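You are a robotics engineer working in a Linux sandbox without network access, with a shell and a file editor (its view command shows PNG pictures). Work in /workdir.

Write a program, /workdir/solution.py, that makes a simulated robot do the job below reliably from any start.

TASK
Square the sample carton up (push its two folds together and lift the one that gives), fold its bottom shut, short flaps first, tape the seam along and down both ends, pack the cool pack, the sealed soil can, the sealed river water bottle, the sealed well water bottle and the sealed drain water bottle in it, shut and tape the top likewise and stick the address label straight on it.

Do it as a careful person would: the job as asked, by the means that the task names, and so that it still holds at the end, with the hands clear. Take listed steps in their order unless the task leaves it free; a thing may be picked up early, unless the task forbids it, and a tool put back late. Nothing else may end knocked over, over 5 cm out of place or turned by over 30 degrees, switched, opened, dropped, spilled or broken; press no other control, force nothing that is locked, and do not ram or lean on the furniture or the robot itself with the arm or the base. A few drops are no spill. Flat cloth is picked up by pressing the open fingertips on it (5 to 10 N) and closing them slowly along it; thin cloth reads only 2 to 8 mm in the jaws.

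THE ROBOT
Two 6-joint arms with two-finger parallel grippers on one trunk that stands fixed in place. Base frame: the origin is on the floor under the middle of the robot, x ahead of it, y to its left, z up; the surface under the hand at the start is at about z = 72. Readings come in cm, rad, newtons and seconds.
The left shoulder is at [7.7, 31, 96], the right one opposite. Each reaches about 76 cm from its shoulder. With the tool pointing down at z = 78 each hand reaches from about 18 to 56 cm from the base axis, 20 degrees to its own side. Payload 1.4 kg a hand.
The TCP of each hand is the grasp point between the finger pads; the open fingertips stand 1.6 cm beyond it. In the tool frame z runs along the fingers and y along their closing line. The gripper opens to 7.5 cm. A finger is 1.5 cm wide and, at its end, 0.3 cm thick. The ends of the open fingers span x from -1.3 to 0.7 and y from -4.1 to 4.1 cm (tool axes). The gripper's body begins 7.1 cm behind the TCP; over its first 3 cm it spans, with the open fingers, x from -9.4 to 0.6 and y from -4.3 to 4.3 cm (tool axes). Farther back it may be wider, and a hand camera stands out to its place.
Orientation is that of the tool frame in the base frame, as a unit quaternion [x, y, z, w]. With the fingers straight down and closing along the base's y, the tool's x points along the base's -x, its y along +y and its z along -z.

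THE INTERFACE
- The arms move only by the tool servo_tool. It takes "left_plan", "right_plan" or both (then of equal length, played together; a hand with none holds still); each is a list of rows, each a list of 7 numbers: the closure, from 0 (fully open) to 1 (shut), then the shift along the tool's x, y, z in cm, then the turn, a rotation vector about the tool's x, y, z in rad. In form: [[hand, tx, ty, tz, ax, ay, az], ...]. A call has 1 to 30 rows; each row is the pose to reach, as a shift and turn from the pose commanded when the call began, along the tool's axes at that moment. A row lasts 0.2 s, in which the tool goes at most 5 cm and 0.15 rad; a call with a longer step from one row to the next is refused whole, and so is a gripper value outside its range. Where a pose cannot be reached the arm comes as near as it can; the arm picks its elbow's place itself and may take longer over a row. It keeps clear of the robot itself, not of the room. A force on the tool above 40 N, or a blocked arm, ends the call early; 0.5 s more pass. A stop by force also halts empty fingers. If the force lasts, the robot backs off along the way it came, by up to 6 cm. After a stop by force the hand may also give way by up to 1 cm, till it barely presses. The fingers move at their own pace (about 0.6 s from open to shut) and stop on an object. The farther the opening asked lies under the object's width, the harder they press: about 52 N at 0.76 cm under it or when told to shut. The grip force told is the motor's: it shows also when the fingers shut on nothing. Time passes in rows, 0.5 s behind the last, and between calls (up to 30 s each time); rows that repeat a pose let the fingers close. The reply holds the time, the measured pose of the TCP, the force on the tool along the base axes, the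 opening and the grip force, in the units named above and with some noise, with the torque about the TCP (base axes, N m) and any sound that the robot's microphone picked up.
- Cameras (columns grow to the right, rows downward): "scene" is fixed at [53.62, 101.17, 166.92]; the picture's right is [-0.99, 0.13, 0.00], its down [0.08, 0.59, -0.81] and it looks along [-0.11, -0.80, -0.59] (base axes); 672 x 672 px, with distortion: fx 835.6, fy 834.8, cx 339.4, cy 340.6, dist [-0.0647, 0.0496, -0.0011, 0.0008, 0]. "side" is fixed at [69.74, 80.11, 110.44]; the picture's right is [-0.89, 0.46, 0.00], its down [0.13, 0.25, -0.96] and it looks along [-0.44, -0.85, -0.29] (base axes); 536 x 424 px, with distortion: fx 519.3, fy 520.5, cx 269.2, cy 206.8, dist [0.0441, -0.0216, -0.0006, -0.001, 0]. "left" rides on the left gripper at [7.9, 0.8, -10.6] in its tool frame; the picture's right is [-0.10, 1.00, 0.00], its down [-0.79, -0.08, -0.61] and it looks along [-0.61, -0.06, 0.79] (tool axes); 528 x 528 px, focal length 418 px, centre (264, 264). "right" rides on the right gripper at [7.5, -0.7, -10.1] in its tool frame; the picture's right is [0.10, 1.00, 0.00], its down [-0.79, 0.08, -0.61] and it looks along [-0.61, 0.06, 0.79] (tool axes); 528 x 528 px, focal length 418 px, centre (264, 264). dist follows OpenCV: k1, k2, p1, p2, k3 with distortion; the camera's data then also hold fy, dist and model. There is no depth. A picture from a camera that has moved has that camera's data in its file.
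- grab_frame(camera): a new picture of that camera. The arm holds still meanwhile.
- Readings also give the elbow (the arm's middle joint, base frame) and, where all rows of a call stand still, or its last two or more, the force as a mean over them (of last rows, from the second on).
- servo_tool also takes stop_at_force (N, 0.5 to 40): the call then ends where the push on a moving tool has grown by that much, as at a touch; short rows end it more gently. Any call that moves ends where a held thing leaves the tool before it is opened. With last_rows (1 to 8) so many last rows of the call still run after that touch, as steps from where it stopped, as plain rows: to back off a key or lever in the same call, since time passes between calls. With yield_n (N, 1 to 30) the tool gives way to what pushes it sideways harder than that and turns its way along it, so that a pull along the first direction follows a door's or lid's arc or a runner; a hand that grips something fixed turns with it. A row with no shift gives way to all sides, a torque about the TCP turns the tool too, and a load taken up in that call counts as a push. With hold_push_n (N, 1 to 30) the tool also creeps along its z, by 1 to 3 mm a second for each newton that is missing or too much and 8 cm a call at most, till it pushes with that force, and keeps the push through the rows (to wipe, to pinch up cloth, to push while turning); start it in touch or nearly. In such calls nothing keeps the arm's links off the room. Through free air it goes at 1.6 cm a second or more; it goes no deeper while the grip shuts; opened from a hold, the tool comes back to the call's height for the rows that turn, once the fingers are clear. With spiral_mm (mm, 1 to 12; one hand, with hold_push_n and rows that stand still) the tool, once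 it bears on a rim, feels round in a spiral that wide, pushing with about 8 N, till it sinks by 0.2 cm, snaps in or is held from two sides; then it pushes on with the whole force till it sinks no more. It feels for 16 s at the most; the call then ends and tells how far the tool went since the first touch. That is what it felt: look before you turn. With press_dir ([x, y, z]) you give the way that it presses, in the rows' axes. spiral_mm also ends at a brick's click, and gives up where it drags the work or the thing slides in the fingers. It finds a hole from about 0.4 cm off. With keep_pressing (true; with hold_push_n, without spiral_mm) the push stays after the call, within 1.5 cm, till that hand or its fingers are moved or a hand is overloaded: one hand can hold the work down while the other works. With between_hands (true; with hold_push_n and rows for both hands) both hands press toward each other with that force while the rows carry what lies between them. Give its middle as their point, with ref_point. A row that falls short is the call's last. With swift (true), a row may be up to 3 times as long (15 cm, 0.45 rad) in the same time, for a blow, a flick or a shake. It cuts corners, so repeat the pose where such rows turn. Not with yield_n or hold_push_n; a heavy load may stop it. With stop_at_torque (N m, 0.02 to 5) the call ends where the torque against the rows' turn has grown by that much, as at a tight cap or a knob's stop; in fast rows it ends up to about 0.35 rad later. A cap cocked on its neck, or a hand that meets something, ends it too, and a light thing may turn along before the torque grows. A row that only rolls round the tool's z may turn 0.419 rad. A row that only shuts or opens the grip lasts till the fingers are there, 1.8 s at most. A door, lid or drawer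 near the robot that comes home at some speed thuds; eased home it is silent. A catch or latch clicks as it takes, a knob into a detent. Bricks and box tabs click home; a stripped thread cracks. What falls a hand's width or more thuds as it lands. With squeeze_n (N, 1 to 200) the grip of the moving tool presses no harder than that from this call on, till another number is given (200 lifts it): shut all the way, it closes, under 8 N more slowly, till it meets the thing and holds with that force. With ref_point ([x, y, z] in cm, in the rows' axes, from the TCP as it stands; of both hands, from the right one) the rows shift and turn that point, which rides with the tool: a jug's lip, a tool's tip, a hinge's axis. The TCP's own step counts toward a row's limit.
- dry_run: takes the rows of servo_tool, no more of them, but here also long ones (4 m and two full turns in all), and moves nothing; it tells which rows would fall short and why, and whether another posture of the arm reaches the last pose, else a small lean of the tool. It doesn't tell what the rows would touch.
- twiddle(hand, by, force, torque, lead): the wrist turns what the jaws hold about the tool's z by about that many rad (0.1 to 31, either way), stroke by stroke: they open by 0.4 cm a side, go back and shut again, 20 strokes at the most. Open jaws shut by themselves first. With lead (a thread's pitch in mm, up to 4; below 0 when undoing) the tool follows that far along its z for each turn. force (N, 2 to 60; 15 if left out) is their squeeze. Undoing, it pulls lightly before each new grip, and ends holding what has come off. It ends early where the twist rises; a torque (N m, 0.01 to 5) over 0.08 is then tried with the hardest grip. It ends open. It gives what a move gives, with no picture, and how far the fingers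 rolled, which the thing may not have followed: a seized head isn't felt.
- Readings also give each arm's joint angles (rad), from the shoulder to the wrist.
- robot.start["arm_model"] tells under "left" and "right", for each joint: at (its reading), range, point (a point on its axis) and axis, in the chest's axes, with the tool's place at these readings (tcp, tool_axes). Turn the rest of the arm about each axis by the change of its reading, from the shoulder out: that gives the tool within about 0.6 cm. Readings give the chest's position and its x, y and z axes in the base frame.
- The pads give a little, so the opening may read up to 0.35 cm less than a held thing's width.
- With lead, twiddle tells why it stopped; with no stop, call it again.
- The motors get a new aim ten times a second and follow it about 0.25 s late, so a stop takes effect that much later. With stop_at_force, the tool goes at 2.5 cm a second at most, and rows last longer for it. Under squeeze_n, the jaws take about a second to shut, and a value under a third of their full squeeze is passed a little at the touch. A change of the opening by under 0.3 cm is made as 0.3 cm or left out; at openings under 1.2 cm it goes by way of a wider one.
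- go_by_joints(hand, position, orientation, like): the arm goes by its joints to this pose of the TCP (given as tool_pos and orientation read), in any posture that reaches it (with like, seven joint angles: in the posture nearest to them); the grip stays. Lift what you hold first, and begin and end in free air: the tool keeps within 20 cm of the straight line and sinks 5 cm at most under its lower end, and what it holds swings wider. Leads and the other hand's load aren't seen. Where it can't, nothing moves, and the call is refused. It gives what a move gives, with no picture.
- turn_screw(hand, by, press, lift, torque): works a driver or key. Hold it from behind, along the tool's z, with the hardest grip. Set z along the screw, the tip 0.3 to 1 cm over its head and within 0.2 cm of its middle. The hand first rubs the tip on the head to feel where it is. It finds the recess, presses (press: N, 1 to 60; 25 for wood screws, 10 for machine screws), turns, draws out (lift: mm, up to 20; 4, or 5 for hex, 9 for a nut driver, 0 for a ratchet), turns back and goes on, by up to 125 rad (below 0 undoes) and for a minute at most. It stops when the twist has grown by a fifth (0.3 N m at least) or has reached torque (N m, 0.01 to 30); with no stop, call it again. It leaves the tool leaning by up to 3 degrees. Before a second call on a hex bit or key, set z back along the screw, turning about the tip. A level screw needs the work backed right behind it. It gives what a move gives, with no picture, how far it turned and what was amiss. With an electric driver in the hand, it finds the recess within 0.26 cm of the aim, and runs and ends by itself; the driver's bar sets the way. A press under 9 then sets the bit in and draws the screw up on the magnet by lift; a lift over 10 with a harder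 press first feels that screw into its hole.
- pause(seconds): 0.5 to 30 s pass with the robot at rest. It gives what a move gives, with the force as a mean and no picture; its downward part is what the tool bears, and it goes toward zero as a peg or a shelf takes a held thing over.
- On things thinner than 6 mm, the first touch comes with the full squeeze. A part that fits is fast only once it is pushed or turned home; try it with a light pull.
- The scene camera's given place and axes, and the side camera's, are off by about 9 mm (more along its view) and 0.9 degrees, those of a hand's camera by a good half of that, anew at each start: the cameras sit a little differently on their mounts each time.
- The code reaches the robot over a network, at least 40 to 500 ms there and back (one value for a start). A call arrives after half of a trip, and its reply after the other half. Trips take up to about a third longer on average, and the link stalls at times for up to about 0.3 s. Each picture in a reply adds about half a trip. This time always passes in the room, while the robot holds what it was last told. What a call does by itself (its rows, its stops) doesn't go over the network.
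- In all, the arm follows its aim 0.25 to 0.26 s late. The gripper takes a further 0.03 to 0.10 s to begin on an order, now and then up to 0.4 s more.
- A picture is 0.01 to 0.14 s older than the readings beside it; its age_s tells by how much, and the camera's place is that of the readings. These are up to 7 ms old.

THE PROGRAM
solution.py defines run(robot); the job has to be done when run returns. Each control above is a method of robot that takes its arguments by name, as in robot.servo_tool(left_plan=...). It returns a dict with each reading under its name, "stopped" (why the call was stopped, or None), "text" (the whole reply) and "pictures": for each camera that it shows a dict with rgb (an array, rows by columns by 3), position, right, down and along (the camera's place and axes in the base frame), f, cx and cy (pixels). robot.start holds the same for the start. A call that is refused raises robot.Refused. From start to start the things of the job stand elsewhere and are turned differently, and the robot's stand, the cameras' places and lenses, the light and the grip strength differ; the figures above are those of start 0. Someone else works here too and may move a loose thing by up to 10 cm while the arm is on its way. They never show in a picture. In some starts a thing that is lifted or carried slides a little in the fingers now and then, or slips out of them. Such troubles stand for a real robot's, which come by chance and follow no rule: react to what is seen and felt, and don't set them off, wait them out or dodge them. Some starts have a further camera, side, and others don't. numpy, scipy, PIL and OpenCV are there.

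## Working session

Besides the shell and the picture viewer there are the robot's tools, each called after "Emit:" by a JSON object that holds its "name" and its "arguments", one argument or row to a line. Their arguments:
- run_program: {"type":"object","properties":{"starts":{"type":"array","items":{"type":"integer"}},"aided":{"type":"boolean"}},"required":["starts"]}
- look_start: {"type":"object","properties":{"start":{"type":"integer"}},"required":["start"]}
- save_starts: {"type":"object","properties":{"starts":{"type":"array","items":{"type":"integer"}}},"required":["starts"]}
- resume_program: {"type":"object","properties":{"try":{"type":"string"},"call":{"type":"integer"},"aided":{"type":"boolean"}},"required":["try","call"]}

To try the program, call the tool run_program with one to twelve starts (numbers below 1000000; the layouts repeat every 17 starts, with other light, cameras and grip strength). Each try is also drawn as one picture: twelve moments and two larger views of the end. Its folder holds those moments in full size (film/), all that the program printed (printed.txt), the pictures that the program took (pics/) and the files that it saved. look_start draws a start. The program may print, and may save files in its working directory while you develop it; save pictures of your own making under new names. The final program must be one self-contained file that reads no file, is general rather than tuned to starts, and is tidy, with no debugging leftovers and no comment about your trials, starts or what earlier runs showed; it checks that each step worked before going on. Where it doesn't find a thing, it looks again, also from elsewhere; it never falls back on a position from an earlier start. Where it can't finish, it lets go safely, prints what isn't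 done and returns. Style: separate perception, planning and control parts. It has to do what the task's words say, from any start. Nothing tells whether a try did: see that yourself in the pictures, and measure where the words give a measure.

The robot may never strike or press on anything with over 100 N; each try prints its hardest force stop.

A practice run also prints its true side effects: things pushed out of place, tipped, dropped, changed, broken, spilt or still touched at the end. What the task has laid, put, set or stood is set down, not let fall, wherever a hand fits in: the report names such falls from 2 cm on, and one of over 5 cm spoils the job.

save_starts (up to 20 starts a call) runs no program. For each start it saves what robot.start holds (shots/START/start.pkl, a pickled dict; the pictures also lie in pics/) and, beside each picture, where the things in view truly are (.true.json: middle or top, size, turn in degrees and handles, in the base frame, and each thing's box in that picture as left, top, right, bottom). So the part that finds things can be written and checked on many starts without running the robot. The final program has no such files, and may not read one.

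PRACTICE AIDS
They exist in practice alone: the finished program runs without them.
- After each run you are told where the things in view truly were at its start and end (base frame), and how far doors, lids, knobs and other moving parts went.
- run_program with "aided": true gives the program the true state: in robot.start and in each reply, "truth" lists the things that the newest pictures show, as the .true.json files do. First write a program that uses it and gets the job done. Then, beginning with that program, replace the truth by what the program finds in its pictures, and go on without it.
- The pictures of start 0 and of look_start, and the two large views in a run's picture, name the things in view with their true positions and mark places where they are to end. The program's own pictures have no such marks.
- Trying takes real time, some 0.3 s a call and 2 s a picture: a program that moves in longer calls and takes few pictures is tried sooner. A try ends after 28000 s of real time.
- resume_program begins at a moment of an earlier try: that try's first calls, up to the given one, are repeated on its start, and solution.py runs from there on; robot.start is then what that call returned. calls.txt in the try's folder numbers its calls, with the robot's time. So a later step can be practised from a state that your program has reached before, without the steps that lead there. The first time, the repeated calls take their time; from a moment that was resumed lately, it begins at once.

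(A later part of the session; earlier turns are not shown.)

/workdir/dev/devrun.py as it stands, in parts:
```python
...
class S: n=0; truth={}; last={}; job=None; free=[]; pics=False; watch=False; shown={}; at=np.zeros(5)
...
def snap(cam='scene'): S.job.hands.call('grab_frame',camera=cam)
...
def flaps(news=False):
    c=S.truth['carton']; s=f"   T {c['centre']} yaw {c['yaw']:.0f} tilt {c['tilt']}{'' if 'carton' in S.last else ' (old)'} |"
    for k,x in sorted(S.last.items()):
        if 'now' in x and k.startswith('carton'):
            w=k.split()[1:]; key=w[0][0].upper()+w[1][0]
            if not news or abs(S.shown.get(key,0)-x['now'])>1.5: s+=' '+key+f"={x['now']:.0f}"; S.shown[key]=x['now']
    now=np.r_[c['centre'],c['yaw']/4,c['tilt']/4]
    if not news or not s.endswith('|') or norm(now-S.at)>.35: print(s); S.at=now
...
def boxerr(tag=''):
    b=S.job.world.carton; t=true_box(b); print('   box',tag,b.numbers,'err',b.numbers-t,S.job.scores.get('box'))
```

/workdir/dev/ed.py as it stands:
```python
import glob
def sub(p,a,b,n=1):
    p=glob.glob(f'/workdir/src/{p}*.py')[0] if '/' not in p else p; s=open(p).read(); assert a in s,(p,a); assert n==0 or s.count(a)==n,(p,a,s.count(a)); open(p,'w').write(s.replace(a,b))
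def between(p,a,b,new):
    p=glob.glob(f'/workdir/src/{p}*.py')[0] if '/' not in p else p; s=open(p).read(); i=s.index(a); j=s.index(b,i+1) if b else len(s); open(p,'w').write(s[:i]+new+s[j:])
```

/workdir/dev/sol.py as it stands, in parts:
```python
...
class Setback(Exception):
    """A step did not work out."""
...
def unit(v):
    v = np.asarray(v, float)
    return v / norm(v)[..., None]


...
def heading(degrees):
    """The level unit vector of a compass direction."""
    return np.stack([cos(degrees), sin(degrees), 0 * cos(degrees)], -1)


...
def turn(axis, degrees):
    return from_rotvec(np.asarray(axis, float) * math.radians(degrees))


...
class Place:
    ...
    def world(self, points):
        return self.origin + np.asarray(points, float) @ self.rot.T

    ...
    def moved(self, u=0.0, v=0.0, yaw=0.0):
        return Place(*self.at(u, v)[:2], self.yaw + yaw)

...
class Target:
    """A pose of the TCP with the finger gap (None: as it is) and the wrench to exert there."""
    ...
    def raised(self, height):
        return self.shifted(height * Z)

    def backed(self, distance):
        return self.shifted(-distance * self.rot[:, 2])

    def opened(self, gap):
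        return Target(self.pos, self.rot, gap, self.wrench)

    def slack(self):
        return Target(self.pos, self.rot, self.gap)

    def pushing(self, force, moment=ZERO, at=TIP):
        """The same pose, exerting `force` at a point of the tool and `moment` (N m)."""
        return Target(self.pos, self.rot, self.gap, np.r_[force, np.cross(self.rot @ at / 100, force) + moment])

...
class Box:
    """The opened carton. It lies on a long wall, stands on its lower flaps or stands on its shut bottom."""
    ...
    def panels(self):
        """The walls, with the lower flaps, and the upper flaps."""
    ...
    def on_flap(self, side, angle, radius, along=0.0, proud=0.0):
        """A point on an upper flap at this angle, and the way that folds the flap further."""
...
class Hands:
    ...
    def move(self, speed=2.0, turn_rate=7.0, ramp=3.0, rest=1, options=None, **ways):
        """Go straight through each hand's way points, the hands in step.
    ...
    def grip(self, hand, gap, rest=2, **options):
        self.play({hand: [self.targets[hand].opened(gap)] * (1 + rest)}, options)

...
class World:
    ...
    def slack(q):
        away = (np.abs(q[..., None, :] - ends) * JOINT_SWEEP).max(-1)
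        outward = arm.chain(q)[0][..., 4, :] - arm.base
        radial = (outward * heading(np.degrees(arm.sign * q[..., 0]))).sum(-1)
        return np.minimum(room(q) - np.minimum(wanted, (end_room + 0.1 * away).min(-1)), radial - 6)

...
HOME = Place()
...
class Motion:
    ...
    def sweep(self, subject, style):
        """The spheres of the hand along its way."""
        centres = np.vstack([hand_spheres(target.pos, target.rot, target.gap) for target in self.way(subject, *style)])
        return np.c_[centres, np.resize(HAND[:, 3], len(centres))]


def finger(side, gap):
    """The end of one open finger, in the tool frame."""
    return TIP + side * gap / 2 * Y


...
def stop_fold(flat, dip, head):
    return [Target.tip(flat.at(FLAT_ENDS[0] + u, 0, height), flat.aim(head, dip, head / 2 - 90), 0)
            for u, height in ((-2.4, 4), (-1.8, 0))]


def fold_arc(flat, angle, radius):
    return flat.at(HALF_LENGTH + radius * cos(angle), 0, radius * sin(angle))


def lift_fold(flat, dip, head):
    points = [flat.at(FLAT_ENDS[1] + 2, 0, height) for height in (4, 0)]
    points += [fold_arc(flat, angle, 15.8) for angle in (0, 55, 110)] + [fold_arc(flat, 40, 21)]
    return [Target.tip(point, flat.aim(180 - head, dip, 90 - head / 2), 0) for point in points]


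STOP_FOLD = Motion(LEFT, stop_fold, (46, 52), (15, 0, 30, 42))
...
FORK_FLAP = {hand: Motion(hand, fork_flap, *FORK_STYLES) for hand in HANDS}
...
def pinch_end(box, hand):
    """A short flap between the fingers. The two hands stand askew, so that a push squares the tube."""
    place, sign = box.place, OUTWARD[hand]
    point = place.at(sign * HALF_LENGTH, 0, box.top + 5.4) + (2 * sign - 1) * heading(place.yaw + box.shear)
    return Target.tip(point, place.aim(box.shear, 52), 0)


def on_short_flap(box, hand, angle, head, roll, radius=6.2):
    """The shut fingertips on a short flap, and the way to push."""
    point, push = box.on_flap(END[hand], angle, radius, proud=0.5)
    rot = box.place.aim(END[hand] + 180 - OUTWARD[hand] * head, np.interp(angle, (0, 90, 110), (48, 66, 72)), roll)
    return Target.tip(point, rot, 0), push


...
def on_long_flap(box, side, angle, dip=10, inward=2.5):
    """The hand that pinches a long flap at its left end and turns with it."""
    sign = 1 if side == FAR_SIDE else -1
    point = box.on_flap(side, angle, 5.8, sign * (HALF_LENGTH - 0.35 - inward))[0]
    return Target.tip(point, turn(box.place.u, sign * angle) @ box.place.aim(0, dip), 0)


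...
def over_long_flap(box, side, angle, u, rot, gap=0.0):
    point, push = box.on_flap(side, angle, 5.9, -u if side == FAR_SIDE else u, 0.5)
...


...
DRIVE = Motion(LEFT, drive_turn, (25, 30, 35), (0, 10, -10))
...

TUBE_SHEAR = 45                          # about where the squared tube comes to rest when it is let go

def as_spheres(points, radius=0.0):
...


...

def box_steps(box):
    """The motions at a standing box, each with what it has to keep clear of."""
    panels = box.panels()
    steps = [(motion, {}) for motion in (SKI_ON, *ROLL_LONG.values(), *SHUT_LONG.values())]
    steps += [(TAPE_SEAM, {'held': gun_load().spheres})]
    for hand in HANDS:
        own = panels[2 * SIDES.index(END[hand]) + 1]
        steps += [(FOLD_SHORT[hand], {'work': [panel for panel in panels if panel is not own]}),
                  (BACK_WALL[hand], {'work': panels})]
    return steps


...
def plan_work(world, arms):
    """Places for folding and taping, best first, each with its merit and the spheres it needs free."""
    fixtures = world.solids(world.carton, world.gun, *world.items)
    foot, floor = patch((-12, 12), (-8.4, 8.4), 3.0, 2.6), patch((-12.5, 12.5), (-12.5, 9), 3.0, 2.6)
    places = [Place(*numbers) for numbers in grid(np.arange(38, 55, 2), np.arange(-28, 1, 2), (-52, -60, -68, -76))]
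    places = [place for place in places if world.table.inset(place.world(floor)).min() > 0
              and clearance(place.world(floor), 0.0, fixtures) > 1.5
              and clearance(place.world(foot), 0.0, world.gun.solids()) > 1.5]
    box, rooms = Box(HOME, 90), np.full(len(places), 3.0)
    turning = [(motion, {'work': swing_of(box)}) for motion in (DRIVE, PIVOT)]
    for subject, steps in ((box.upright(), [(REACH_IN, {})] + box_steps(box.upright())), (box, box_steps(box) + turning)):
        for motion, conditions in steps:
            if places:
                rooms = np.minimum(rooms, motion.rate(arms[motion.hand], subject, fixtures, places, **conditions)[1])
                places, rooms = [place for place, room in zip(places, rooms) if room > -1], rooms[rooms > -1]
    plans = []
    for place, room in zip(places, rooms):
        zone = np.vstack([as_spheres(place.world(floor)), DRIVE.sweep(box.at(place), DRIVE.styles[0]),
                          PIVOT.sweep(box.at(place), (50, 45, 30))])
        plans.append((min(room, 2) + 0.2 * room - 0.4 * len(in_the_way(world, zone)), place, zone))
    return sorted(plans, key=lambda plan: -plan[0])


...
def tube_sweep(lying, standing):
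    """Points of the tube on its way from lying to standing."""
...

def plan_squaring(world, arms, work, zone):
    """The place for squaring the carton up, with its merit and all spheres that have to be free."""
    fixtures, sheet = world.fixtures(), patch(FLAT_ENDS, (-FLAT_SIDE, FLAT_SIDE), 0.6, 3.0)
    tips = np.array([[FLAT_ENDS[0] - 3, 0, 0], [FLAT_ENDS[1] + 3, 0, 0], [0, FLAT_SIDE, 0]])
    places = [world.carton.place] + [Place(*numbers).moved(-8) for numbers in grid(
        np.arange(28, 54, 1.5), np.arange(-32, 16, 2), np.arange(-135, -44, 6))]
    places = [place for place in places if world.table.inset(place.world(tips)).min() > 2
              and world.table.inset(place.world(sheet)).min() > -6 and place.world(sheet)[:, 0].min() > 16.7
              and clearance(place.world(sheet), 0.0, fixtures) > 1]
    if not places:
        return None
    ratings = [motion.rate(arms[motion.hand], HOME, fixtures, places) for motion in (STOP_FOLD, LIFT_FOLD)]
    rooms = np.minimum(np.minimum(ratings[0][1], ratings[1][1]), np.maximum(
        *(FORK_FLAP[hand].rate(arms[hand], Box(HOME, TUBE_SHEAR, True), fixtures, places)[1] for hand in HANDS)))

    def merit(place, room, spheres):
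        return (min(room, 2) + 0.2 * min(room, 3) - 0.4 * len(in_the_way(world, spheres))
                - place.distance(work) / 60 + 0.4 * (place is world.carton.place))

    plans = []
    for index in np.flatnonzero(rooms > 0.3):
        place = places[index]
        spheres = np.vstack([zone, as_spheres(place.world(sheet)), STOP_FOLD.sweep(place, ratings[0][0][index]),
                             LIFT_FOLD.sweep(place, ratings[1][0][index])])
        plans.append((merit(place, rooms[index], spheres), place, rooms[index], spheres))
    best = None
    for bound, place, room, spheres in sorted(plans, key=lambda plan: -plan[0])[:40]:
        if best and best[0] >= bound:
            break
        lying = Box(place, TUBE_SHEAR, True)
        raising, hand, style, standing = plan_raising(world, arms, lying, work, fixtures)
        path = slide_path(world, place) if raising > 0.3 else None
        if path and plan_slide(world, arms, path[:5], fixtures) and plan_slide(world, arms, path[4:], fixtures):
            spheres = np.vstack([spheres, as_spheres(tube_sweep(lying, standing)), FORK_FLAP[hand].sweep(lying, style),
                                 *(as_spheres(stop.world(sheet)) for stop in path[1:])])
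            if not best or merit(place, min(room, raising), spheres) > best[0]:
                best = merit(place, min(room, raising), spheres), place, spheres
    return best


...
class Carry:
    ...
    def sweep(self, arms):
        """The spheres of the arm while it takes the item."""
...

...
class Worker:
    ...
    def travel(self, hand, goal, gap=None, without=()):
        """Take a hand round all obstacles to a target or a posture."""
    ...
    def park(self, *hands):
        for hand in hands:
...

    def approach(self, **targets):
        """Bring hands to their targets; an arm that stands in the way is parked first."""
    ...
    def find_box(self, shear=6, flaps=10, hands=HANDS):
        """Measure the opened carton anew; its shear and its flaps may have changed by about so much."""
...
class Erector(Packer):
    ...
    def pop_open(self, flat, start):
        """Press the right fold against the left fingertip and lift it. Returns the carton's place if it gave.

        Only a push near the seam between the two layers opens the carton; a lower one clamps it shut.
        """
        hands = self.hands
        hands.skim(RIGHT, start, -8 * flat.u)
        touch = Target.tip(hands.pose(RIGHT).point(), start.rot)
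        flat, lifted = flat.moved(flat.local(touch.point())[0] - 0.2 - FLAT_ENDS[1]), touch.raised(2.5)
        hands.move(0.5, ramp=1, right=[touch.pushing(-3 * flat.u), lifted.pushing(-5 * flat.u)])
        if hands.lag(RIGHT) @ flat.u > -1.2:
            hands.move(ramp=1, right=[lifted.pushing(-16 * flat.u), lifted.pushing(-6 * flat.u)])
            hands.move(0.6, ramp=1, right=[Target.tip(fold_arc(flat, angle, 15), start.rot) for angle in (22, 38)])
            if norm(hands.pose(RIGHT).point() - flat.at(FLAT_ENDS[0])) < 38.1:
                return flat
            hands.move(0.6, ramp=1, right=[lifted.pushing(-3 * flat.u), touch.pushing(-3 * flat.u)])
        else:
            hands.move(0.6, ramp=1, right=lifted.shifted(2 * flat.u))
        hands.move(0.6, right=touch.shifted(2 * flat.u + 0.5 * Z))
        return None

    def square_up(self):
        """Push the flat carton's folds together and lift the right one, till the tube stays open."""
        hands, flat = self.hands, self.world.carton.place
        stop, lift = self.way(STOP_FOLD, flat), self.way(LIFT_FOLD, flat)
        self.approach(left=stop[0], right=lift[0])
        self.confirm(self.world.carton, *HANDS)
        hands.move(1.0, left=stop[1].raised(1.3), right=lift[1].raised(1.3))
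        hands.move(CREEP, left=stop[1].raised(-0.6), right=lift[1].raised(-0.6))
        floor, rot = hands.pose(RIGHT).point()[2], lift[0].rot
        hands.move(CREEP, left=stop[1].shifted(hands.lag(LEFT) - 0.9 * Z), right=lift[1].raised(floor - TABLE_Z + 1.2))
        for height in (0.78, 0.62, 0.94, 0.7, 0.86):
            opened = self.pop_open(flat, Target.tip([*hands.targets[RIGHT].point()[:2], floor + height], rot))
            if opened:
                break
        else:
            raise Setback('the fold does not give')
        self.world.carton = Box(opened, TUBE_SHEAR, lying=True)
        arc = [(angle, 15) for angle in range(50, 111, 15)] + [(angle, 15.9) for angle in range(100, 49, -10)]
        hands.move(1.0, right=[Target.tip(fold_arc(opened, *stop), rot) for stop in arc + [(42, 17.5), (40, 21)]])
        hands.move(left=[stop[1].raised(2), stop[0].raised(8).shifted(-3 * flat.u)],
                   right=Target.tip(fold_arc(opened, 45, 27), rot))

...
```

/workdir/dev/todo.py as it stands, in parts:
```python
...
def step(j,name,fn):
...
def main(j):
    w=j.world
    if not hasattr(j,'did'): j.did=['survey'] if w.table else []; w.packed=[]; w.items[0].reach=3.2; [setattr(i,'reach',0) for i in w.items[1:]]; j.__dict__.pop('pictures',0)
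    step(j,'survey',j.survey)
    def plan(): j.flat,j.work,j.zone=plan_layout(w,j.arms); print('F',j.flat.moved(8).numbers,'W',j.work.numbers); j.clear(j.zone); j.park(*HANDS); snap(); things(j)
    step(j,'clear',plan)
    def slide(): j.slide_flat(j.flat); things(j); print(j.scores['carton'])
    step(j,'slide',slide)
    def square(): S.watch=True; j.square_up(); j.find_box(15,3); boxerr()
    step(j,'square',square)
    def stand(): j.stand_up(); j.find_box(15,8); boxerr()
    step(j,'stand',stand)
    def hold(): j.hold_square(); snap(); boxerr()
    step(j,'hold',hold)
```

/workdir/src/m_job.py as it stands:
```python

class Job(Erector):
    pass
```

```bash
cd /workdir; dev/lg 063 200 | grep -v skim | tail -n +7
```

```text
#79 square_up:2273 L 33,7,73 e-0.2,-0.1,-0.1 a0 g0.0 | R 48,-34,73 e0.4,-0.1,0.3 a1 g0.0 
#80 square_up:2274 L 33,7,71 e-0.2,-0.2,0.7 a1 g0.0 | R 48,-34,71 e0.1,-0.1,0.6 a0 g0.0 
#81 square_up:2276 L 33,6,72 e0.0,0.0,0.3 a1 g0.0 | R 48,-34,73 e-0.0,0.0,-0.2 a1 g0.0 
   T [38.4, -4.9, 72.2] yaw -70 tilt 0 |
   T [38.3, -4.4, 72.2] yaw -70 tilt 0 |
   T [38.2, -3.9, 72.2] yaw -70 tilt 0 |
#91 pop_open:2255 R 47,-30,75 e-0.1,0.1,-0.3 a1 g0.0 F-2,5,0 
   T [38.1, -3.7, 72.8] yaw -70 tilt 3 |
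#92 pop_open:2257 R 47,-30,75 e-0.2,0.3,0.1 a1 g0.0 F-2,6,0 
   T [38.0, -3.6, 72.4] yaw -70 tilt 1 | Bw=170 Lw=10 Rw=10
#93 pop_open:2258 R 45,-26,81 e1.9,-2.3,-0.3 a6 g0.0 
   T [38.2, -3.3, 74.3] yaw -68 tilt 10 | Bw=174 Lw=6 Rw=6
#94 pop_open:2261 R 47,-30,73 e-0.1,0.0,0.0 a0 g0.0 F-1,3,0 
   T [38.0, -3.6, 72.2] yaw -70 tilt 0 | Bw=178 Lw=2 Rw=2
#95 pop_open:2264 R 47,-32,73 e0.0,0.0,0.1 a0 g0.0 
#102 pop_open:2255 R 47,-30,75 e-0.1,0.0,-0.3 a1 g0.0 F-2,5,0 
   T [38.0, -3.5, 72.8] yaw -69 tilt 3 |
#103 pop_open:2257 R 47,-30,75 e-0.3,0.3,0.2 a1 g0.0 F-2,6,0 
   T [37.9, -3.2, 73.0] yaw -69 tilt 4 |
#104 pop_open:2258 R 45,-26,81 e1.8,-2.2,-0.3 a6 g0.0 
   T [38.0, -2.9, 74.6] yaw -68 tilt 12 |
#105 pop_open:2261 R 47,-30,73 e-0.1,0.2,0.2 a0 g0.0 F-1,3,0 
   T [37.9, -3.2, 72.2] yaw -69 tilt 0 |
#106 pop_open:2264 R 48,-32,73 e0.2,-0.0,0.3 a0 g0.0 
#114 pop_open:2255 R 47,-29,75 e-0.2,-0.0,-0.5 a1 g0.0 F-2,5,0 
   T [37.9, -3.2, 72.8] yaw -69 tilt 3 |
#115 pop_open:2257 R 47,-29,75 e-0.2,0.3,0.2 a1 g0.0 F-2,6,0 
   T [37.9, -3.1, 72.3] yaw -69 tilt 1 | Bw=169 Lw=11 Rw=11
#116 pop_open:2258 R 45,-26,81 e2.0,-2.4,-0.4 a6 g0.0 
   T [37.9, -2.9, 74.2] yaw -68 tilt 10 | Bw=174 Lw=6 Rw=6
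#117 pop_open:2261 R 47,-29,73 e0.2,0.0,0.1 a0 g0.0 F-1,3,0 
   T [38.0, -3.1, 72.2] yaw -69 tilt 0 | Bw=177 Lw=3 Rw=3
#118 pop_open:2264 R 48,-31,73 e0.2,-0.1,0.0 a0 g0.0 
#125 pop_open:2255 R 47,-29,75 e-0.1,0.1,-0.4 a1 g0.0 F-2,5,0 
   T [37.8, -3.1, 72.7] yaw -69 tilt 3 |
#126 pop_open:2257 R 47,-29,75 e-0.0,0.3,0.2 a1 g0.0 F-2,6,0 
   T [37.8, -3.0, 72.3] yaw -69 tilt 1 | Bw=170 Lw=10 Rw=10
#127 pop_open:2258 R 45,-25,81 e2.0,-2.4,-0.5 a6 g0.0 
   T [37.8, -2.9, 74.1] yaw -69 tilt 10 | Bw=173 Lw=7 Rw=7
#128 pop_open:2261 R 47,-29,73 e0.2,-0.0,0.1 a1 g0.0 F-1,3,0 
   T [37.9, -3.0, 72.2] yaw -68 tilt 0 | Bw=178 Lw=2 Rw=2
#129 pop_open:2264 R 48,-31,73 e0.1,-0.2,-0.0 a0 g0.0 
#136 pop_open:2255 R 48,-29,75 e-0.1,0.0,-0.3 a1 g0.0 F-2,5,0 
   T [37.9, -3.0, 72.8] yaw -68 tilt 3 |
#137 pop_open:2257 R 48,-29,75 e0.1,0.3,0.1 a1 g0.0 F-2,6,0 
   T [37.9, -3.0, 72.3] yaw -68 tilt 1 | Bw=170 Lw=10 Rw=10
#138 pop_open:2258 R 45,-25,81 e2.0,-2.5,-0.5 a6 g0.0 
   T [37.8, -2.9, 74.1] yaw -69 tilt 10 | Bw=173 Lw=7 Rw=7
#139 pop_open:2261 R 48,-29,73 e0.2,-0.0,0.0 a1 g0.0 F-1,3,0 
   T [37.9, -3.0, 72.2] yaw -68 tilt 0 | Bw=178 Lw=2 Rw=2
#140 pop_open:2264 R 48,-31,73 e0.1,-0.1,0.1 a0 g0.0 
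ABORT   File "/workdir/dev/todo.py", line 14, in square
    def square(): S.watch=True; j.square_up(); j.find_box(15,3); boxerr()
                                ~~~~~~~~~~~^^
  File "/workdir/dev/sol.py", line 2282, in square_up
    raise Setback('the fold does not give')
sol.Setback: the fold does not give

== checkpoint 141 end t=348
```

```bash
cd /workdir/dev; python3 - <<'EOF'
from ed import *
sub('f_',"def lift_fold(",'''def prising(flat, angle, rot):
    """The fingertips on the lifted fold, pushing it toward the other fold as hard as the creases need."""
    point = fold_arc(flat, angle, 15.9) + 0.4 * Z
    force = np.interp(angle, (10, 22, 38, 60, 110), (16, 13, 10, 6.5, 4))
    return Target.tip(point, rot).pushing(force * unit(flat.at(FLAT_ENDS[0]) - point))


def lift_fold(''')
sub('l_',"""            hands.move(ramp=1, right=[lifted.pushing(-16 * flat.u), lifted.pushing(-6 * flat.u)])
            hands.move(0.6, ramp=1, right=[Target.tip(fold_arc(flat, angle, 15), start.rot) for angle in (22, 38)])
""","""            hands.move(0.6, ramp=1, right=[lifted.pushing(-16 * flat.u), prising(flat, 22, start.rot),
                                           prising(flat, 38, start.rot)])
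""")
sub('l_',"(0.78, 0.62, 0.94, 0.7, 0.86)","(0.84, 0.98, 0.7, 0.9, 0.6)")
sub('l_',"""        arc = [(angle, 15) for angle in range(50, 111, 15)] + [(angle, 15.9) for angle in range(100, 49, -10)]
        hands.move(1.0, right=[Target.tip(fold_arc(opened, *stop), rot) for stop in arc + [(42, 17.5), (40, 21)]])
""","""        hands.move(1.0, right=[prising(opened, angle, rot) for angle in range(50, 111, 15)])
        back = [(angle, 15.9) for angle in range(100, 49, -10)] + [(42, 17.5), (40, 21)]
        hands.move(1.0, right=[Target.tip(fold_arc(opened, *stop), rot) for stop in back])
""")
EOF
./build
```

```text
(no output)
```

Emit:
{"name": "resume_program", "arguments": {
  "try": "056_start0",
  "call": 72,
  "aided": true
}}

```text
start 0: the program ran to its end; ended at 309 s after 47 calls; force stops 0; side effects: none; picture: runs/064_start0/film.png
truly, at the start (base frame, cm): sample carton middle [33.1, -17.5, 72.2], turned -135.0 degrees; cool pack middle [42.3, 8.6, 73.2], turned 6.0 degrees; sample carton inside top [29.9, -14.4, 80.3], turned -135.0 degrees; sealed soil can middle [56.1, 17.0, 73.6], turned 168.0 degrees; sealed river water bottle middle [47.8, 19.6, 75.8], turned -160.0 degrees; sealed well water bottle middle [51.8, 4.6, 75.8], turned -162.0 degrees; sealed drain water bottle middle [63.6, 8.0, 75.8], turned 31.0 degrees; address label middle [61.7, -6.6, 79.5], turned -135.0 degrees; sample carton left top flap middle [41.8, -21.2, 72.8], turned to 0.0 degrees (shut 90.0, open 0.0); sample carton front top flap middle [39.5, -24.0, 72.2], turned to 0.0 degrees (shut 90.0, open 0.0); sample carton left wall middle [35.6, -15.1, 72.8], turned to 2.0 degrees (shut 90.0, open 0.0); sample carton back top flap middle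 [28.2, -35.3, 73.1], turned to 0.0 degrees (shut 90.0, open 0.0); sample carton left bottom flap middle [29.4, -8.9, 72.8], turned to 0.0 degrees (shut 90.0, open 0.0); sample carton back wall middle [21.8, -28.8, 73.1], turned to 178.0 degrees (shut 90.0, open 0.0); sample carton front bottom flap middle [26.6, -11.1, 72.2], turned to 0.0 degrees (shut 90.0, open 0.0); sample carton back bottom flap middle [15.3, -22.4, 73.1], turned to 0.0 degrees (shut 90.0, open 0.0)
truly, at the end (base frame, cm): sample carton middle [35.0, -3.2, 84.5], turned -74.0 degrees; cool pack middle [60.4, -36.1, 73.2], turned 21.0 degrees; sample carton inside top [41.1, -1.5, 91.3], turned -74.0 degrees; sealed soil can middle [56.1, 17.0, 73.6], turned 168.0 degrees; sealed river water bottle middle [47.8, 19.6, 75.8], turned -160.0 degrees; sealed well water bottle middle [50.0, 0.6, 73.9], turned 144.0 degrees; sealed drain water bottle middle [63.6, 8.0, 75.8], turned 31.0 degrees; address label middle [61.7, -6.6, 79.5], turned -135.0 degrees; sample carton left bottom flap middle [36.3, 3.7, 94.7], turned to 0.3 degrees (shut 90.0, open 0.0); sample carton front bottom flap middle [32.2, -4.0, 93.1], turned to 0.0 degrees (shut 90.0, open 0.0); sample carton back bottom flap middle [46.4, -11.0, 97.0], turned to 0.5 degrees (shut 90.0, open 0.0); sample carton right bottom flap middle [42.5, -18.8, 94.6], turned to -1.4 degrees (shut 90.0, open 0.0); sample carton left wall middle [39.0, 4.5, 86.4], turned to 48.5 degrees (shut 90.0, open 0.0); sample carton back wall middle [49.2, -10.2, 88.3], turned to 131.5 degrees (shut 90.0, open 0.0); sample carton right wall middle [45.2, -17.9, 86.4], turned to 48.5 degrees (shut 90.0, open 0.0); sample carton left top flap middle [41.6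, 5.4, 78.1], turned to -1.4 degrees (shut 90.0, open 0.0)
truly, parts that move: sample carton left top flap turns from 90 (shut) to 0 (open) degrees: 0 at the start, -1.4 to 0 on the way, -1.4 at the end; sample carton front top flap turns from 90 (shut) to 0 (open) degrees: 0 at the start, 0 to 1.9 on the way, 1.9 at the end; sample carton left wall turns from 90 (shut) to 0 (open) degrees: 2 at the start, 2 to 119.6 on the way, 48.5 at the end; sample carton back top flap turns from 90 (shut) to 0 (open) degrees: 0 at the start, 0 to 0.5 on the way, 0.4 at the end; sample carton left bottom flap turns from 90 (shut) to 0 (open) degrees: 0 at the start, 0 to 0.4 on the way, 0.3 at the end; sample carton back wall turns from 90 (shut) to 0 (open) degrees: 178 at the start, 60.4 to 178 on the way, 131.5 at the end; sample carton front bottom flap turns from 90 (shut) to 0 (open) degrees: 0 at the start, 0 to 0 on the way, 0 at the end; sample carton back bottom flap turns from 90 (shut) to 0 (open) degrees: 0 at the start, -7.6 to 0.5 on the way, 0.5 at the end
ABORT   File "/workdir/dev/todo.py", line 16, in stand
    def stand(): j.stand_up(); j.find_box(15,8); boxerr()
                               ~~~~~~~~~~^^^^^^
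  File "/workdir/dev/sol.py", line 2126, in find_box
    raise Setback('the carton is not to be seen as expected')
sol.Setback: the carton is not to be seen as expected
```

```bash
cd /workdir; dev/lg 064 200 | grep -v skim | tail -n +13
```

```text
#91 pop_open:2262 R 47,-30,75 e-0.1,0.1,-0.2 a1 g0.0 F-2,5,0 
   T [38.0, -3.7, 72.8] yaw -70 tilt 3 |
#92 pop_open:2264 R 45,-27,82 e-0.3,0.6,0.2 a2 g0.0 F-3,9,-3 
   T [37.8, -3.3, 72.2] yaw -70 tilt 0 | Bw=141 Lw=39 Rw=39
#93 square_up:2291 R 39,-10,87 e-0.5,0.1,-0.3 a1 g0.0 F-1,3,-3 
   T [38.4, -5.2, 72.7] yaw -70 tilt 3 | Bw=60 Lw=120 Rw=120
#94 square_up:2293 R 47,-30,85 e-0.1,-0.2,0.1 a0 g0.0 
   T [38.0, -3.7, 72.2] yaw -71 tilt 0 | Lw=50 Rw=50
#95 square_up:2294 L 32,10,84 e0.1,0.1,-0.0 a0 g0.0 | R 48,-33,91 e0.0,0.1,0.1 a0 g0.0 
   T [38.1, -3.8, 72.2] yaw -71 tilt 0 | Bw=130
#97 look_at:2019 R 29,-26,100 e-0.1,0.1,0.0 a0 g7.5 
   box  [ 37.   -2.9 -71.2  46.7  -0.9  -1.7  -1.   -1.1] err [-1.1  0.9 -0.2 -3.1 -0.9 -1.7 -1.  -1.1] (np.float64(0.7309782608695652), 2)
== checkpoint 98 square t=249
#99 approach:1992 R 27,-15,92 e0.0,-0.0,0.0 a0 g6.9 
#102 stand_up:2305 R 45,-8,96 e-0.2,-0.1,0.2 a0 g2.2 
   T [42.2, -1.8, 80.6] yaw -74 tilt 42 |
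#103 stand_up:2305 R 47,-8,97 e0.2,-0.1,0.2 a1 g1.9 
   T [43.1, -1.3, 81.5] yaw -75 tilt 47 |
#104 stand_up:2306 R 47,-8,97 e0.4,0.0,0.5 a1 g0.3 
   T [42.5, -0.8, 81.9] yaw -73 tilt 49 | Bb=-8 Bw=136 Lw=44 Rw=44
#105 stand_up:2309 R 42,-12,97 e0.6,0.3,0.8 a3 g0.3 
   T [34.7, -3.2, 84.2] yaw -76 tilt 69 | Bb=-4 Bw=144 Lw=36 Rw=36
#106 stand_up:2310 R 42,-12,97 e0.4,0.0,0.4 a1 g2.0 
   T [34.4, -3.6, 84.3] yaw -76 tilt 67 | Bb=-1 Bw=140 Lw=40 Rb=-2 Rw=40
#107 stand_up:2312 R 46,-11,102 e0.0,-0.3,0.3 a1 g3.5 
   T [35.0, -3.2, 84.5] yaw -74 tilt 72 | Bw=132 Ft=2 Lw=48
#109 look_at:2019 R 24,-14,102 e0.0,0.5,-0.3 a5 g7.5 
#110 look_at:2019 R 23,-14,113 e0.0,-0.1,-0.1 a0 g7.5 
#112 look_at:2019 L 33,11,108 e-0.1,0.0,0.0 a0 g7.5 
   T [35.0, -3.2, 84.5] yaw -74 tilt 72 | Rw=48
#113 look_at:2019 L 30,8,120 e-0.2,-0.1,0.0 a0 g7.5 
#115 look_at:2019 R 28,-13,118 e-0.1,-0.2,-0.4 a1 g7.5 
#117 look_at:2019 L 27,2,113 e0.0,0.1,-0.1 a0 g7.5 
ABORT   File "/workdir/dev/todo.py", line 16, in stand
    def stand(): j.stand_up(); j.find_box(15,8); boxerr()
                               ~~~~~~~~~~^^^^^^
  File "/workdir/dev/sol.py", line 2126, in find_box
    raise Setback('the carton is not to be seen as expected')
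sol.Setback: the carton is not to be seen as expected

== checkpoint 119 end t=307
```

```bash
cd /workdir; ls runs/064_start0/pics runs/064_start0/film | head -50; cat dev/mont.py; rm -f tmp/z.png; python3 dev/mont.py 064 3 400 'pics/*.png'
```

```text
runs/064_start0/film:
00_184s.png
01_196s.png
02_196s.png
03_207s.png
04_219s.png
05_233s.png
06_254s.png
07_268s.png
08_274s.png
09_295s.png
10_308s.png
11_309s.png

runs/064_start0/pics:
099_right.json
099_right.png
104_scene.json
104_scene.png
105_left.json
105_left.png
106_right.json
106_right.png
127_scene.json
127_scene.png
129_right.json
129_right.png
131_scene.json
131_scene.png
132_right.json
132_right.png
140_scene.json
140_scene.png
143_right.json
143_right.png
147_left.json
147_left.png
149_right.json
149_right.png
151_left.json
151_left.png
152_scene.json
152_scene.png
import sys,glob,cv2,numpy as np,os
# usage: mont.py run cols size patterns...
def mont(files,cols,size,out='/workdir/tmp/z.png'):
    ims=[]
    for f in files:
        im=cv2.imread(f) if isinstance(f,str) else f
        sc=size/max(im.shape[:2]); im=cv2.resize(im,None,fx=sc,fy=sc,interpolation=cv2.INTER_AREA if sc<1 else cv2.INTER_CUBIC)
        o=np.zeros((size,size,3),np.uint8); o[:im.shape[0],:im.shape[1]]=im[:size,:size]
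        if isinstance(f,str): cv2.putText(o,os.path.basename(f)[:-4],(4,16),0,.55,(0,255,255),2)
        ims.append(o)
    while len(ims)%cols: ims.append(ims[0]*0)
    cv2.imwrite(out,np.vstack([np.hstack(ims[i:i+cols]) for i in range(0,len(ims),cols)]))
if __name__=='__main__':
    run=sorted(glob.glob(f'/workdir/runs/{sys.argv[1]}*'))[-1]; fs=[]
    for p in sys.argv[4:] or ['*']:
        fs+=[f for f in sorted(glob.glob(f'{run}/pics/{p}*.png')) if '000_' not in f or p.startswith('000')]
    print(run,len(fs)); mont(fs,int(sys.argv[2]),int(sys.argv[3]))
/workdir/runs/064_start0 0Traceback (most recent call last):
  File "/workdir/dev/mont.py", line 17, in <module>
    print(run,len(fs)); mont(fs,int(sys.argv[2]),int(sys.argv[3]))
                        ~~~~^^^^^^^^^^^^^^^^^^^^^^^^^^^^^^^^^^^^^^
  File "/workdir/dev/mont.py", line 12, in mont
    cv2.imwrite(out,np.vstack([np.hstack(ims[i:i+cols]) for i in range(0,len(ims),cols)]))
                    ~~~~~~~~~^^^^^^^^^^^^^^^^^^^^^^^^^^^^^^^^^^^^^^^^^^^^^^^^^^^^^^^^^^^^
    return _nx.concatenate(arrs, 0, dtype=dtype, casting=casting)
           ~~~~~~~~~~~~~~~^^^^^^^^^^^^^^^^^^^^^^^^^^^^^^^^^^^^^^^
ValueError: need at least one array to concatenate
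```

View /workdir/runs/064_start0/film.png

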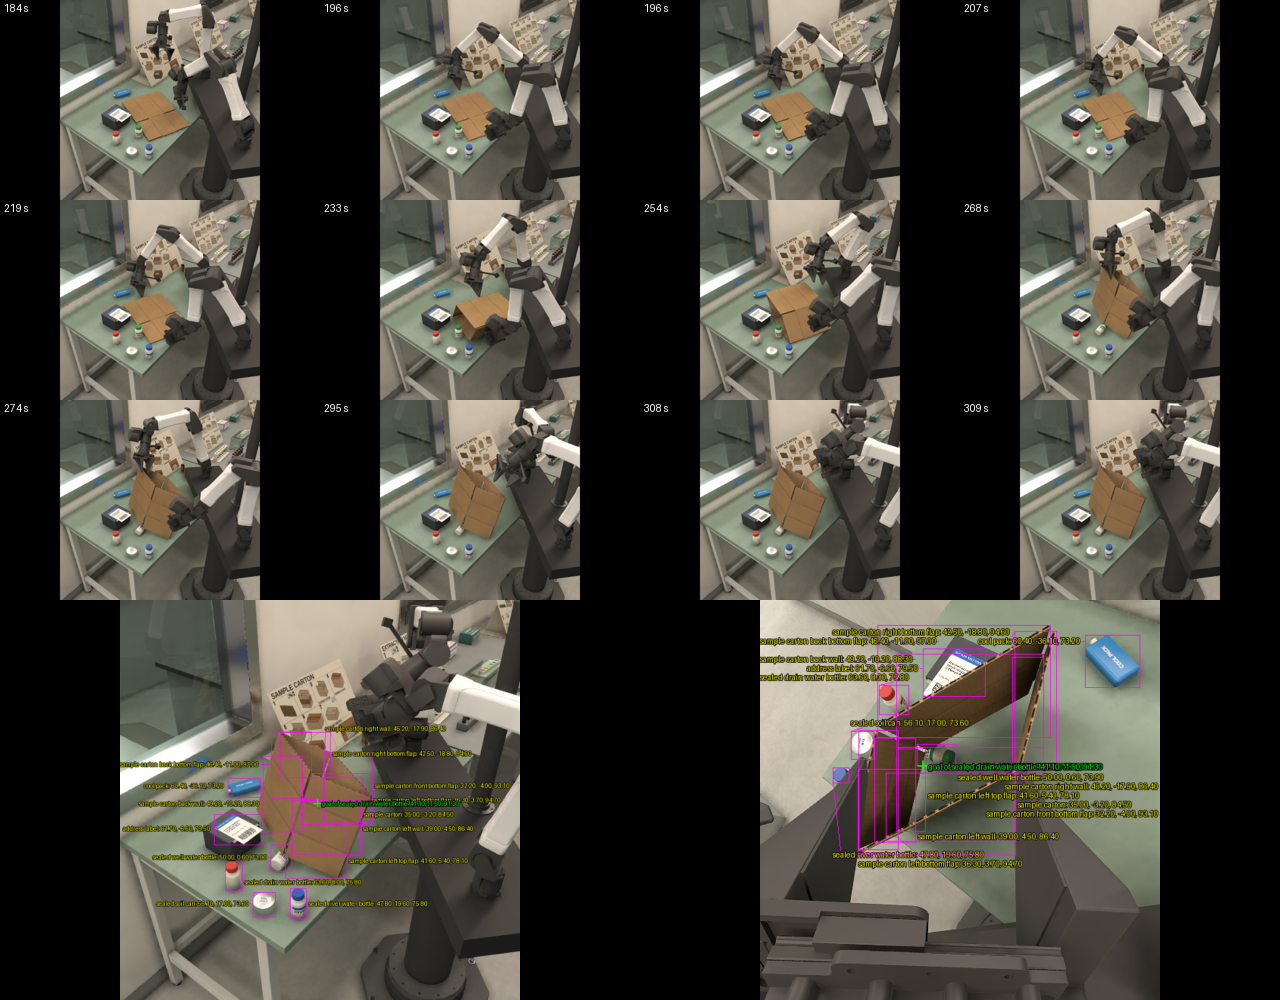

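```bash
cd /workdir/dev; python3 - <<'EOF'
from ed import *
sub('g_',"TUBE_SHEAR = 45                          # about where the squared tube comes to rest when it is let go","""TUBE_SHEAR = 49                          # about where the squared tube comes to rest when it is let go
DRIFT = -2.0                             # how far squaring up pushes the carton along its length
BERTH = 2.0                              # the further room that the moving carton gets from the items""")
sub('g_',"zone = np.vstack([as_spheres(place.world(floor)), DRIVE","zone = np.vstack([as_spheres(place.world(floor), BERTH), DRIVE")
sub('g_',"spheres = np.vstack([zone, as_spheres(place.world(sheet)), STOP_FOLD","spheres = np.vstack([zone, as_spheres(place.moved(DRIFT).world(sheet), BERTH), STOP_FOLD")
sub('g_',"lying = Box(place, TUBE_SHEAR, True)","lying = Box(place.moved(DRIFT), TUBE_SHEAR, True)")
sub('g_',"""np.vstack([spheres, as_spheres(tube_sweep(lying, standing)), FORK_FLAP[hand].sweep(lying, style),
                                 *(as_spheres(stop.world(sheet)) for stop in path[1:])])""","""np.vstack([spheres, raising_zone(lying, hand, style, standing),
                                 *(as_spheres(stop.world(sheet), BERTH / 2) for stop in path[1:])])""")
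sub('g_',"def plan_squaring(",'''def raising_zone(lying, hand, style, standing):
    return np.vstack([as_spheres(tube_sweep(lying, standing), BERTH), FORK_FLAP[hand].sweep(lying, style)])


def plan_squaring(''')
sub('g_',"Box(HOME, TUBE_SHEAR, True), fixtures","Box(HOME.moved(DRIFT), TUBE_SHEAR, True), fixtures")
sub('f_',"((-2.4, 4), (-1.8, 0))","((-2.4, 4), (-1.6, 0))")
EOF
./build; cat ../tmp/plan.py; cat ../tmp/p4.py; cat ../tmp/p8.py
```

```text
import sys,glob,pickle,time; sys.path.insert(0,'/workdir/dev')
from sol import *
np.set_printoptions(precision=1,suppress=True,linewidth=220)
short=lambda n:n.replace('sample ','').replace('sealed ','').replace('red ','').replace('carton leaflet','leaflet')
ARMS={h:Arm(h) for h in HANDS}
def world_of(n):
    T={short(k):v for k,v in pickle.load(open(glob.glob(f'/workdir/runs/05[23]_start{n}/data.pkl')[0],'rb'))[2].items()}; w=World()
    for t in w.things():
        if t.name in T: t.place=Place(*T[t.name]['centre'][:2],T[t.name]['yaw'])
    tb=Place(*w.gun.place.origin[:2],round((w.gun.place.yaw-10)/45)*45).moved(8.35,35); w.table=Table(tb,np.array([32,55])); w.leaflet.place=tb.moved(20.1,-25.4,-90)
    return w
def why(h,t,solids=(),work=(),other=None,held=None,tag=''):
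    arm=ARMS[h]; q,lee=arm.solve(t.pos,t.rot); S=arm.spheres(q,t.gap); o,r=S[PAST_TIP],RADII[PAST_TIP]; d={'ik':20*lee,'trunk':trunk_clearance(S)-1.5,'table':((o[:,2]-r-72)/TAPER).min()}
    if len(solids): d['solids']=clearance(S,RADII,solids)
    if len(work):
        m=np.array([(s.distance(o)-r)/TAPER for s in work]); i,k=np.unravel_index(m.argmin(),m.shape); k=PAST_TIP[k]; d[f'work{i}@{HAND[k,:3] if k<len(HAND) else k}']=m.min()
    if other is not None: d['other']=separation(S,RADII,*other)
    d['all']=room_left(arm,q,t.gap,solids,other,() if held is None else held)
    print('   ',tag,{k:round(float(v),1) for k,v in d.items() if v<3},np.degrees(q).round())
from plan import *
res={}
for n in map(int,sys.argv[1:]):
    w=world_of(n); t0=time.time(); P=plan_work(w,ARMS); t1=time.time()
    try:
        F,W,zone=plan_layout(w,ARMS); L=Box(F,45,True); r=plan_raising(w,ARMS,L,W,w.fixtures()); s=plan_slide(w,ARMS,slide_path(w,F),w.fixtures()); s=(0,s and round(norm(s[LEFT][0].pos-s[RIGHT][0].pos)))
        print(n,'t%.0f %.0f'%(t1-t0,time.time()-t1),len(P),'%.1f'%P[0][0],'W',W.numbers,'F',F.moved(8).numbers,'sq',[round(m.rate(ARMS[m.hand],F,w.fixtures())[1][0],1).item() for m in (STOP_FOLD,LIFT_FOLD)],'up %.1f'%r[0],r[1:3],r[3].place.yaw,'slide',s[1:],len(in_the_way(w,zone))); res[n]=(F,W,zone)
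    except Setback as e: print(n,e,len(P),P and P[0][:1])
    pickle.dump(res,open(f'lay_{sys.argv[1]}.pkl','wb'))
from plan import *
LAY={**pickle.load(open('lay_0.pkl','rb')),**pickle.load(open('lay_9.pkl','rb'))}
def bring(w,i,goal_of,zone,box,pinned=(),tag=''):
    for k in range(5):
        c=plan_bringing(w,ARMS,i,goal_of(),pinned)
        if c is None: print('  ',tag,i.name[:5],'None'); return False
        B=c.blockers(w,ARMS)
        if B and len(pinned)<2:
            z=np.vstack([zone,c.sweep(ARMS)])
            if not bring(w,B[0],lambda:table_goal(w,ARMS,B[0],z,B[0].place.origin,box.solids()),z,box,(*pinned,i),tag+'>'): return False
            continue
        print('  ',tag,i.name[:5],f'{c.hand[0]} r{c.merit:.1f} dip{c.dip} s{c.shift:.0f} {c.set_head:.0f} {c.foot[:2]}',c.final); N[0]+=1
        i.place=Place(*c.foot[:2],c.set_head-c.turned); i.place.origin[2]=c.foot[2]
        if c.final: return True
    print('  no end')
for n in map(int,sys.argv[1:]):
    w=world_of(n); F,W,zone=LAY[n]; box=Box(W,90).upright(); t0=time.time(); print(n,W.numbers); N=[0]
    for k in range(7):
        if not in_the_way(w,zone): break
        i=in_the_way(w,zone)[0]
        if not bring(w,i,lambda:table_goal(w,ARMS,i,zone,i.place.origin,box.solids()),zone,box,tag='park'): break
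    w.carton=box
    for i in list(w.items):
        bring(w,i,lambda:box_goal(w,ARMS,i),NO_SPHERES,box,tag='pack'); w.packed.append(i); w.items.remove(i)
    print('total t%.0f'%(time.time()-t0),N)
```

```bash
cd /workdir/tmp; (python3 p4.py 0 1 2 3 4 5 6 7 8 > p4a.txt 2>&1 &) ; cd ../dev; python3 - <<'EOF'
from ed import *
sub('f_',"def on_short_flap(",'''def in_fork(box, angle):
    """The left hand's outer finger on its short flap, whose edge stays between the fingers, and the way to push."""
    point, push = box.on_flap(LEFT_END, angle, 6.1, 3, 0.2)
    gap, tilt = np.interp(angle, (10, 22, 34, 46), (0, 2.5, 3.5, 3.8)), np.interp(angle, (22, 70), (0, 15))
    return Target.tip(point, turn(box.place.v, -tilt) @ box.place.aim(90, 53), gap, finger(1, gap)), push


def on_short_flap(''')
EOF
cat > ../src/m_fold.py <<'EOF'


def crease_force(bent):
    """About what the fingertips need to bend a short flap so far from its rest."""
    return min(4.5, 0.16 * bent)


class Folder(Erector):
    """Folding the upper flaps shut, the short ones first."""

    SET = 0.53                           # the share of a fold that a crease keeps

    def bend(self, hand, steps, holder):
        """Push a flap through (target, way to push, expected force) steps while the other hand holds against it."""
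        hands, extra = self.hands, 0.0
        for target, push, force in steps:
            force = np.clip(force + extra, 0, 7.5) * push
            hands.move(1.0, ramp=1.5, **{hand: target.pushing(force), OTHER[hand]: holder.pushing(force * [-0.8, -0.8, 0])})
            extra -= hands.lag(hand) @ push

    def start_left_flap(self):
        """Begin the left short flap out of the pinch; leaning in, it keeps the tube square."""
        hands, box = self.hands, self.world.carton
        holder = pinch_end(box, RIGHT)
        self.bend(LEFT, [(*in_fork(box, angle), crease_force(angle)) for angle in (10, 22, 34, 46, 58, 70)], holder)
        away = [in_fork(box, angle)[0].opened(3.8).raised(up) for angle, up in ((45, 0.5), (30, 9))]
        hands.move(1.0, left=away, right=holder)
        box.angles[LEFT_END] = 70 * self.SET

    def back_up(self, hand):
        """Set the fingertips against an end wall."""
        box = self.world.carton
        way = self.way(BACK_WALL[hand], box, work=box.panels())
        self.travel(hand, way[0])
        self.hands.move(1.0, **{hand: way[1]})
        return way

    def fold_short(self, hand, holder):
        """Fold a short flap well beyond shut, so that it stays half shut."""
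        hands, box, side = self.hands, self.world.carton, END[hand]
        style = self.style(FOLD_SHORT[hand], box, work=all_but_flap(box, side))
        rest, deepest = box.angles[side], 118 if box.on_flaps else 109

        def at(angle):
            return on_short_flap(box, hand, angle, *style)

        self.travel(hand, at(rest - 22)[0].raised(8))
        hands.move(**{hand: at(rest - 22)[0]})
        angles = np.linspace(rest + 8, deepest, 2 + int((deepest - rest) / 17))
        self.bend(hand, [(*at(angle), crease_force(angle - rest)) for angle in angles], holder)
        away = [at(angle)[0] for angle in (85, 55)]
        hands.move(1.2, ramp=1.5, **{hand: away + [away[-1].raised(8)], OTHER[hand]: holder})
        box.angles[side] = deepest * self.SET

    def fold_backed(self, hand):
        way = self.back_up(OTHER[hand])
        self.fold_short(hand, way[1])
        self.hands.move(**{OTHER[hand]: way[0]})

    def fold_first_shorts(self):
        """From the pinch that holds the tube square: fold both short flaps."""
        hands, box = self.hands, self.world.carton
        holder = pinch_end(box, RIGHT)
        self.start_left_flap()
        self.fold_short(LEFT, holder)
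        hands.grip(RIGHT, 3)
        hands.move(right=holder.opened(3).raised(7))
        self.find_box(6, 8)
        self.fold_backed(RIGHT)

    def pinch_long(self, side):
        """Take a long flap by its left end. Returns the hand's target at any angle of that flap."""
        hands, box = self.hands, self.world.carton
        (dip,), rest = self.style(ROLL_LONG[side], box), box.angles[side]
        outside = on_long_flap(box, side, rest, dip, -3.5).opened(4.5)
        self.travel(LEFT, outside)
        hands.move(1.2, left=on_long_flap(box, side, rest, dip).opened(4.5))
        hands.grip(LEFT, 0)
        if hands.gap(LEFT) < 0.12:
            raise Setback('a long flap is not in the fingers')

        def at(angle, inward=2.5):
            moment = np.interp(angle - rest, (0, 15, 30), (0.1, 0.33, 0.38)) * np.cross(Z, heading(box.place.yaw + side))
            return on_long_flap(box, side, angle, dip, inward).pushing(-4 * Z, -moment)
        return at

    def finish_long(self, side, at, angles):
        """Roll a pinched long flap on through these angles, and let it go."""
        hands, rest = self.hands, angles[-1] * self.SET
        hands.move(1.0, 4.5, rest=2, left=[at(angle) for angle in angles])
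        hands.move(1.0, 5, ramp=1.5, left=at(rest + 3).slack())
        hands.grip(LEFT, 2.6)
        hands.move(1.2, left=at(rest + 3, -4).slack().opened(2.6))
        self.world.carton.angles[side] = rest

    def fold_longs(self):
        """Hold both short flaps down, trap them under the far long flap, then start the near one."""
        hands, box = self.hands, self.world.carton
        above, down = self.way(SKI_ON, box)
        self.park(LEFT)
        self.travel(RIGHT, above)
        hands.move(1.0, ramp=1.2, rest=2, right=[down.raised(5), down.pushing(-7.5 * Z, at=SKI)])
        force = np.clip(7.5 + 2.5 * hands.lag(RIGHT, SKI)[2], 4, 13)
        hands.move(right=down.pushing(-force * Z, at=SKI))
        box.angles[LEFT_END] = box.angles[RIGHT_END] = 88
        at = self.pinch_long(FAR_SIDE)
        hands.move(1.0, 4.5, left=[at(angle) for angle in (15, 30, 46)])
        hands.move(1.2, right=[down.raised(4), above.raised(2)])
        self.finish_long(FAR_SIDE, at, (58, 72))
        self.finish_long(NEAR_SIDE, self.pinch_long(NEAR_SIDE), (15, 30, 45, 60, 76))

    def shut_longs(self):
        """Press both long flaps down; then the left hand alone holds them, a finger on each."""
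        hands, box = self.hands, self.world.carton
        sides, spots = {LEFT: FAR_SIDE, RIGHT: NEAR_SIDE}, {LEFT: -5, RIGHT: 1}
        rots = {hand: box.place.aim(*self.style(SHUT_LONG[hand], box)) for hand in HANDS}

        def on(hand, angle, force=0.0, gap=0.0):
            target, push = over_long_flap(box, sides[hand], angle, spots[hand], rots[hand], gap)
            return target.pushing(force * push)

        self.approach(**{hand: on(hand, 18).raised(5) for hand in HANDS})
        hands.move(**{hand: on(hand, 18) for hand in HANDS})
        hands.move(0.7, ramp=1, **{hand: [on(hand, *stop) for stop in ((40, 1), (55, 3), (70, 5), (90, 8))]
                                   for hand in HANDS})
        hands.move(0.4, left=[on(LEFT, 90, 8, 4.2), on(LEFT, 90, 16, 4.2)])
        hands.move(1.2, right=[on(RIGHT, 90), on(RIGHT, 90).backed(8)])
        box.angles = dict.fromkeys(SIDES, 90.0)
EOF
rm ../src/m_job.py; cat > ../src/z_job.py <<'EOF'


class Job(Folder):
    pass
EOF
python3 - <<'EOF'
from ed import *
sub('g_','''def box_steps(box):''','''def all_but_flap(box, side):
    return [panel for index, panel in enumerate(box.panels()) if index != 2 * SIDES.index(side) + 1]


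def box_steps(box):''')
sub('g_','''        own = panels[2 * SIDES.index(END[hand]) + 1]
        steps += [(FOLD_SHORT[hand], {'work': [panel for panel in panels if panel is not own]}),
                  (BACK_WALL[hand], {'work': panels})]''','''        steps += [(FOLD_SHORT[hand], {'work': all_but_flap(box, END[hand])}), (BACK_WALL[hand], {'work': box.panels()})]''')
sub('g_',"    panels = box.panels()\n    steps = [(motion, {})","    steps = [(motion, {})")
sub('./todo.py',"""    step(j,'hold',hold)
""","""    step(j,'hold',hold)
    S.watch=True
    def shorts(): j.fold_first_shorts(); j.find_box(4,10); boxerr()
    step(j,'shorts',shorts)
    def longs(): j.fold_longs(); j.find_box(2,10); boxerr()
    step(j,'longs',longs)
    def shut(): j.shut_longs(); snap(); boxerr()
    step(j,'shut',shut)
""")
EOF
sleep 5; ./build
```

```text
(no output)
```

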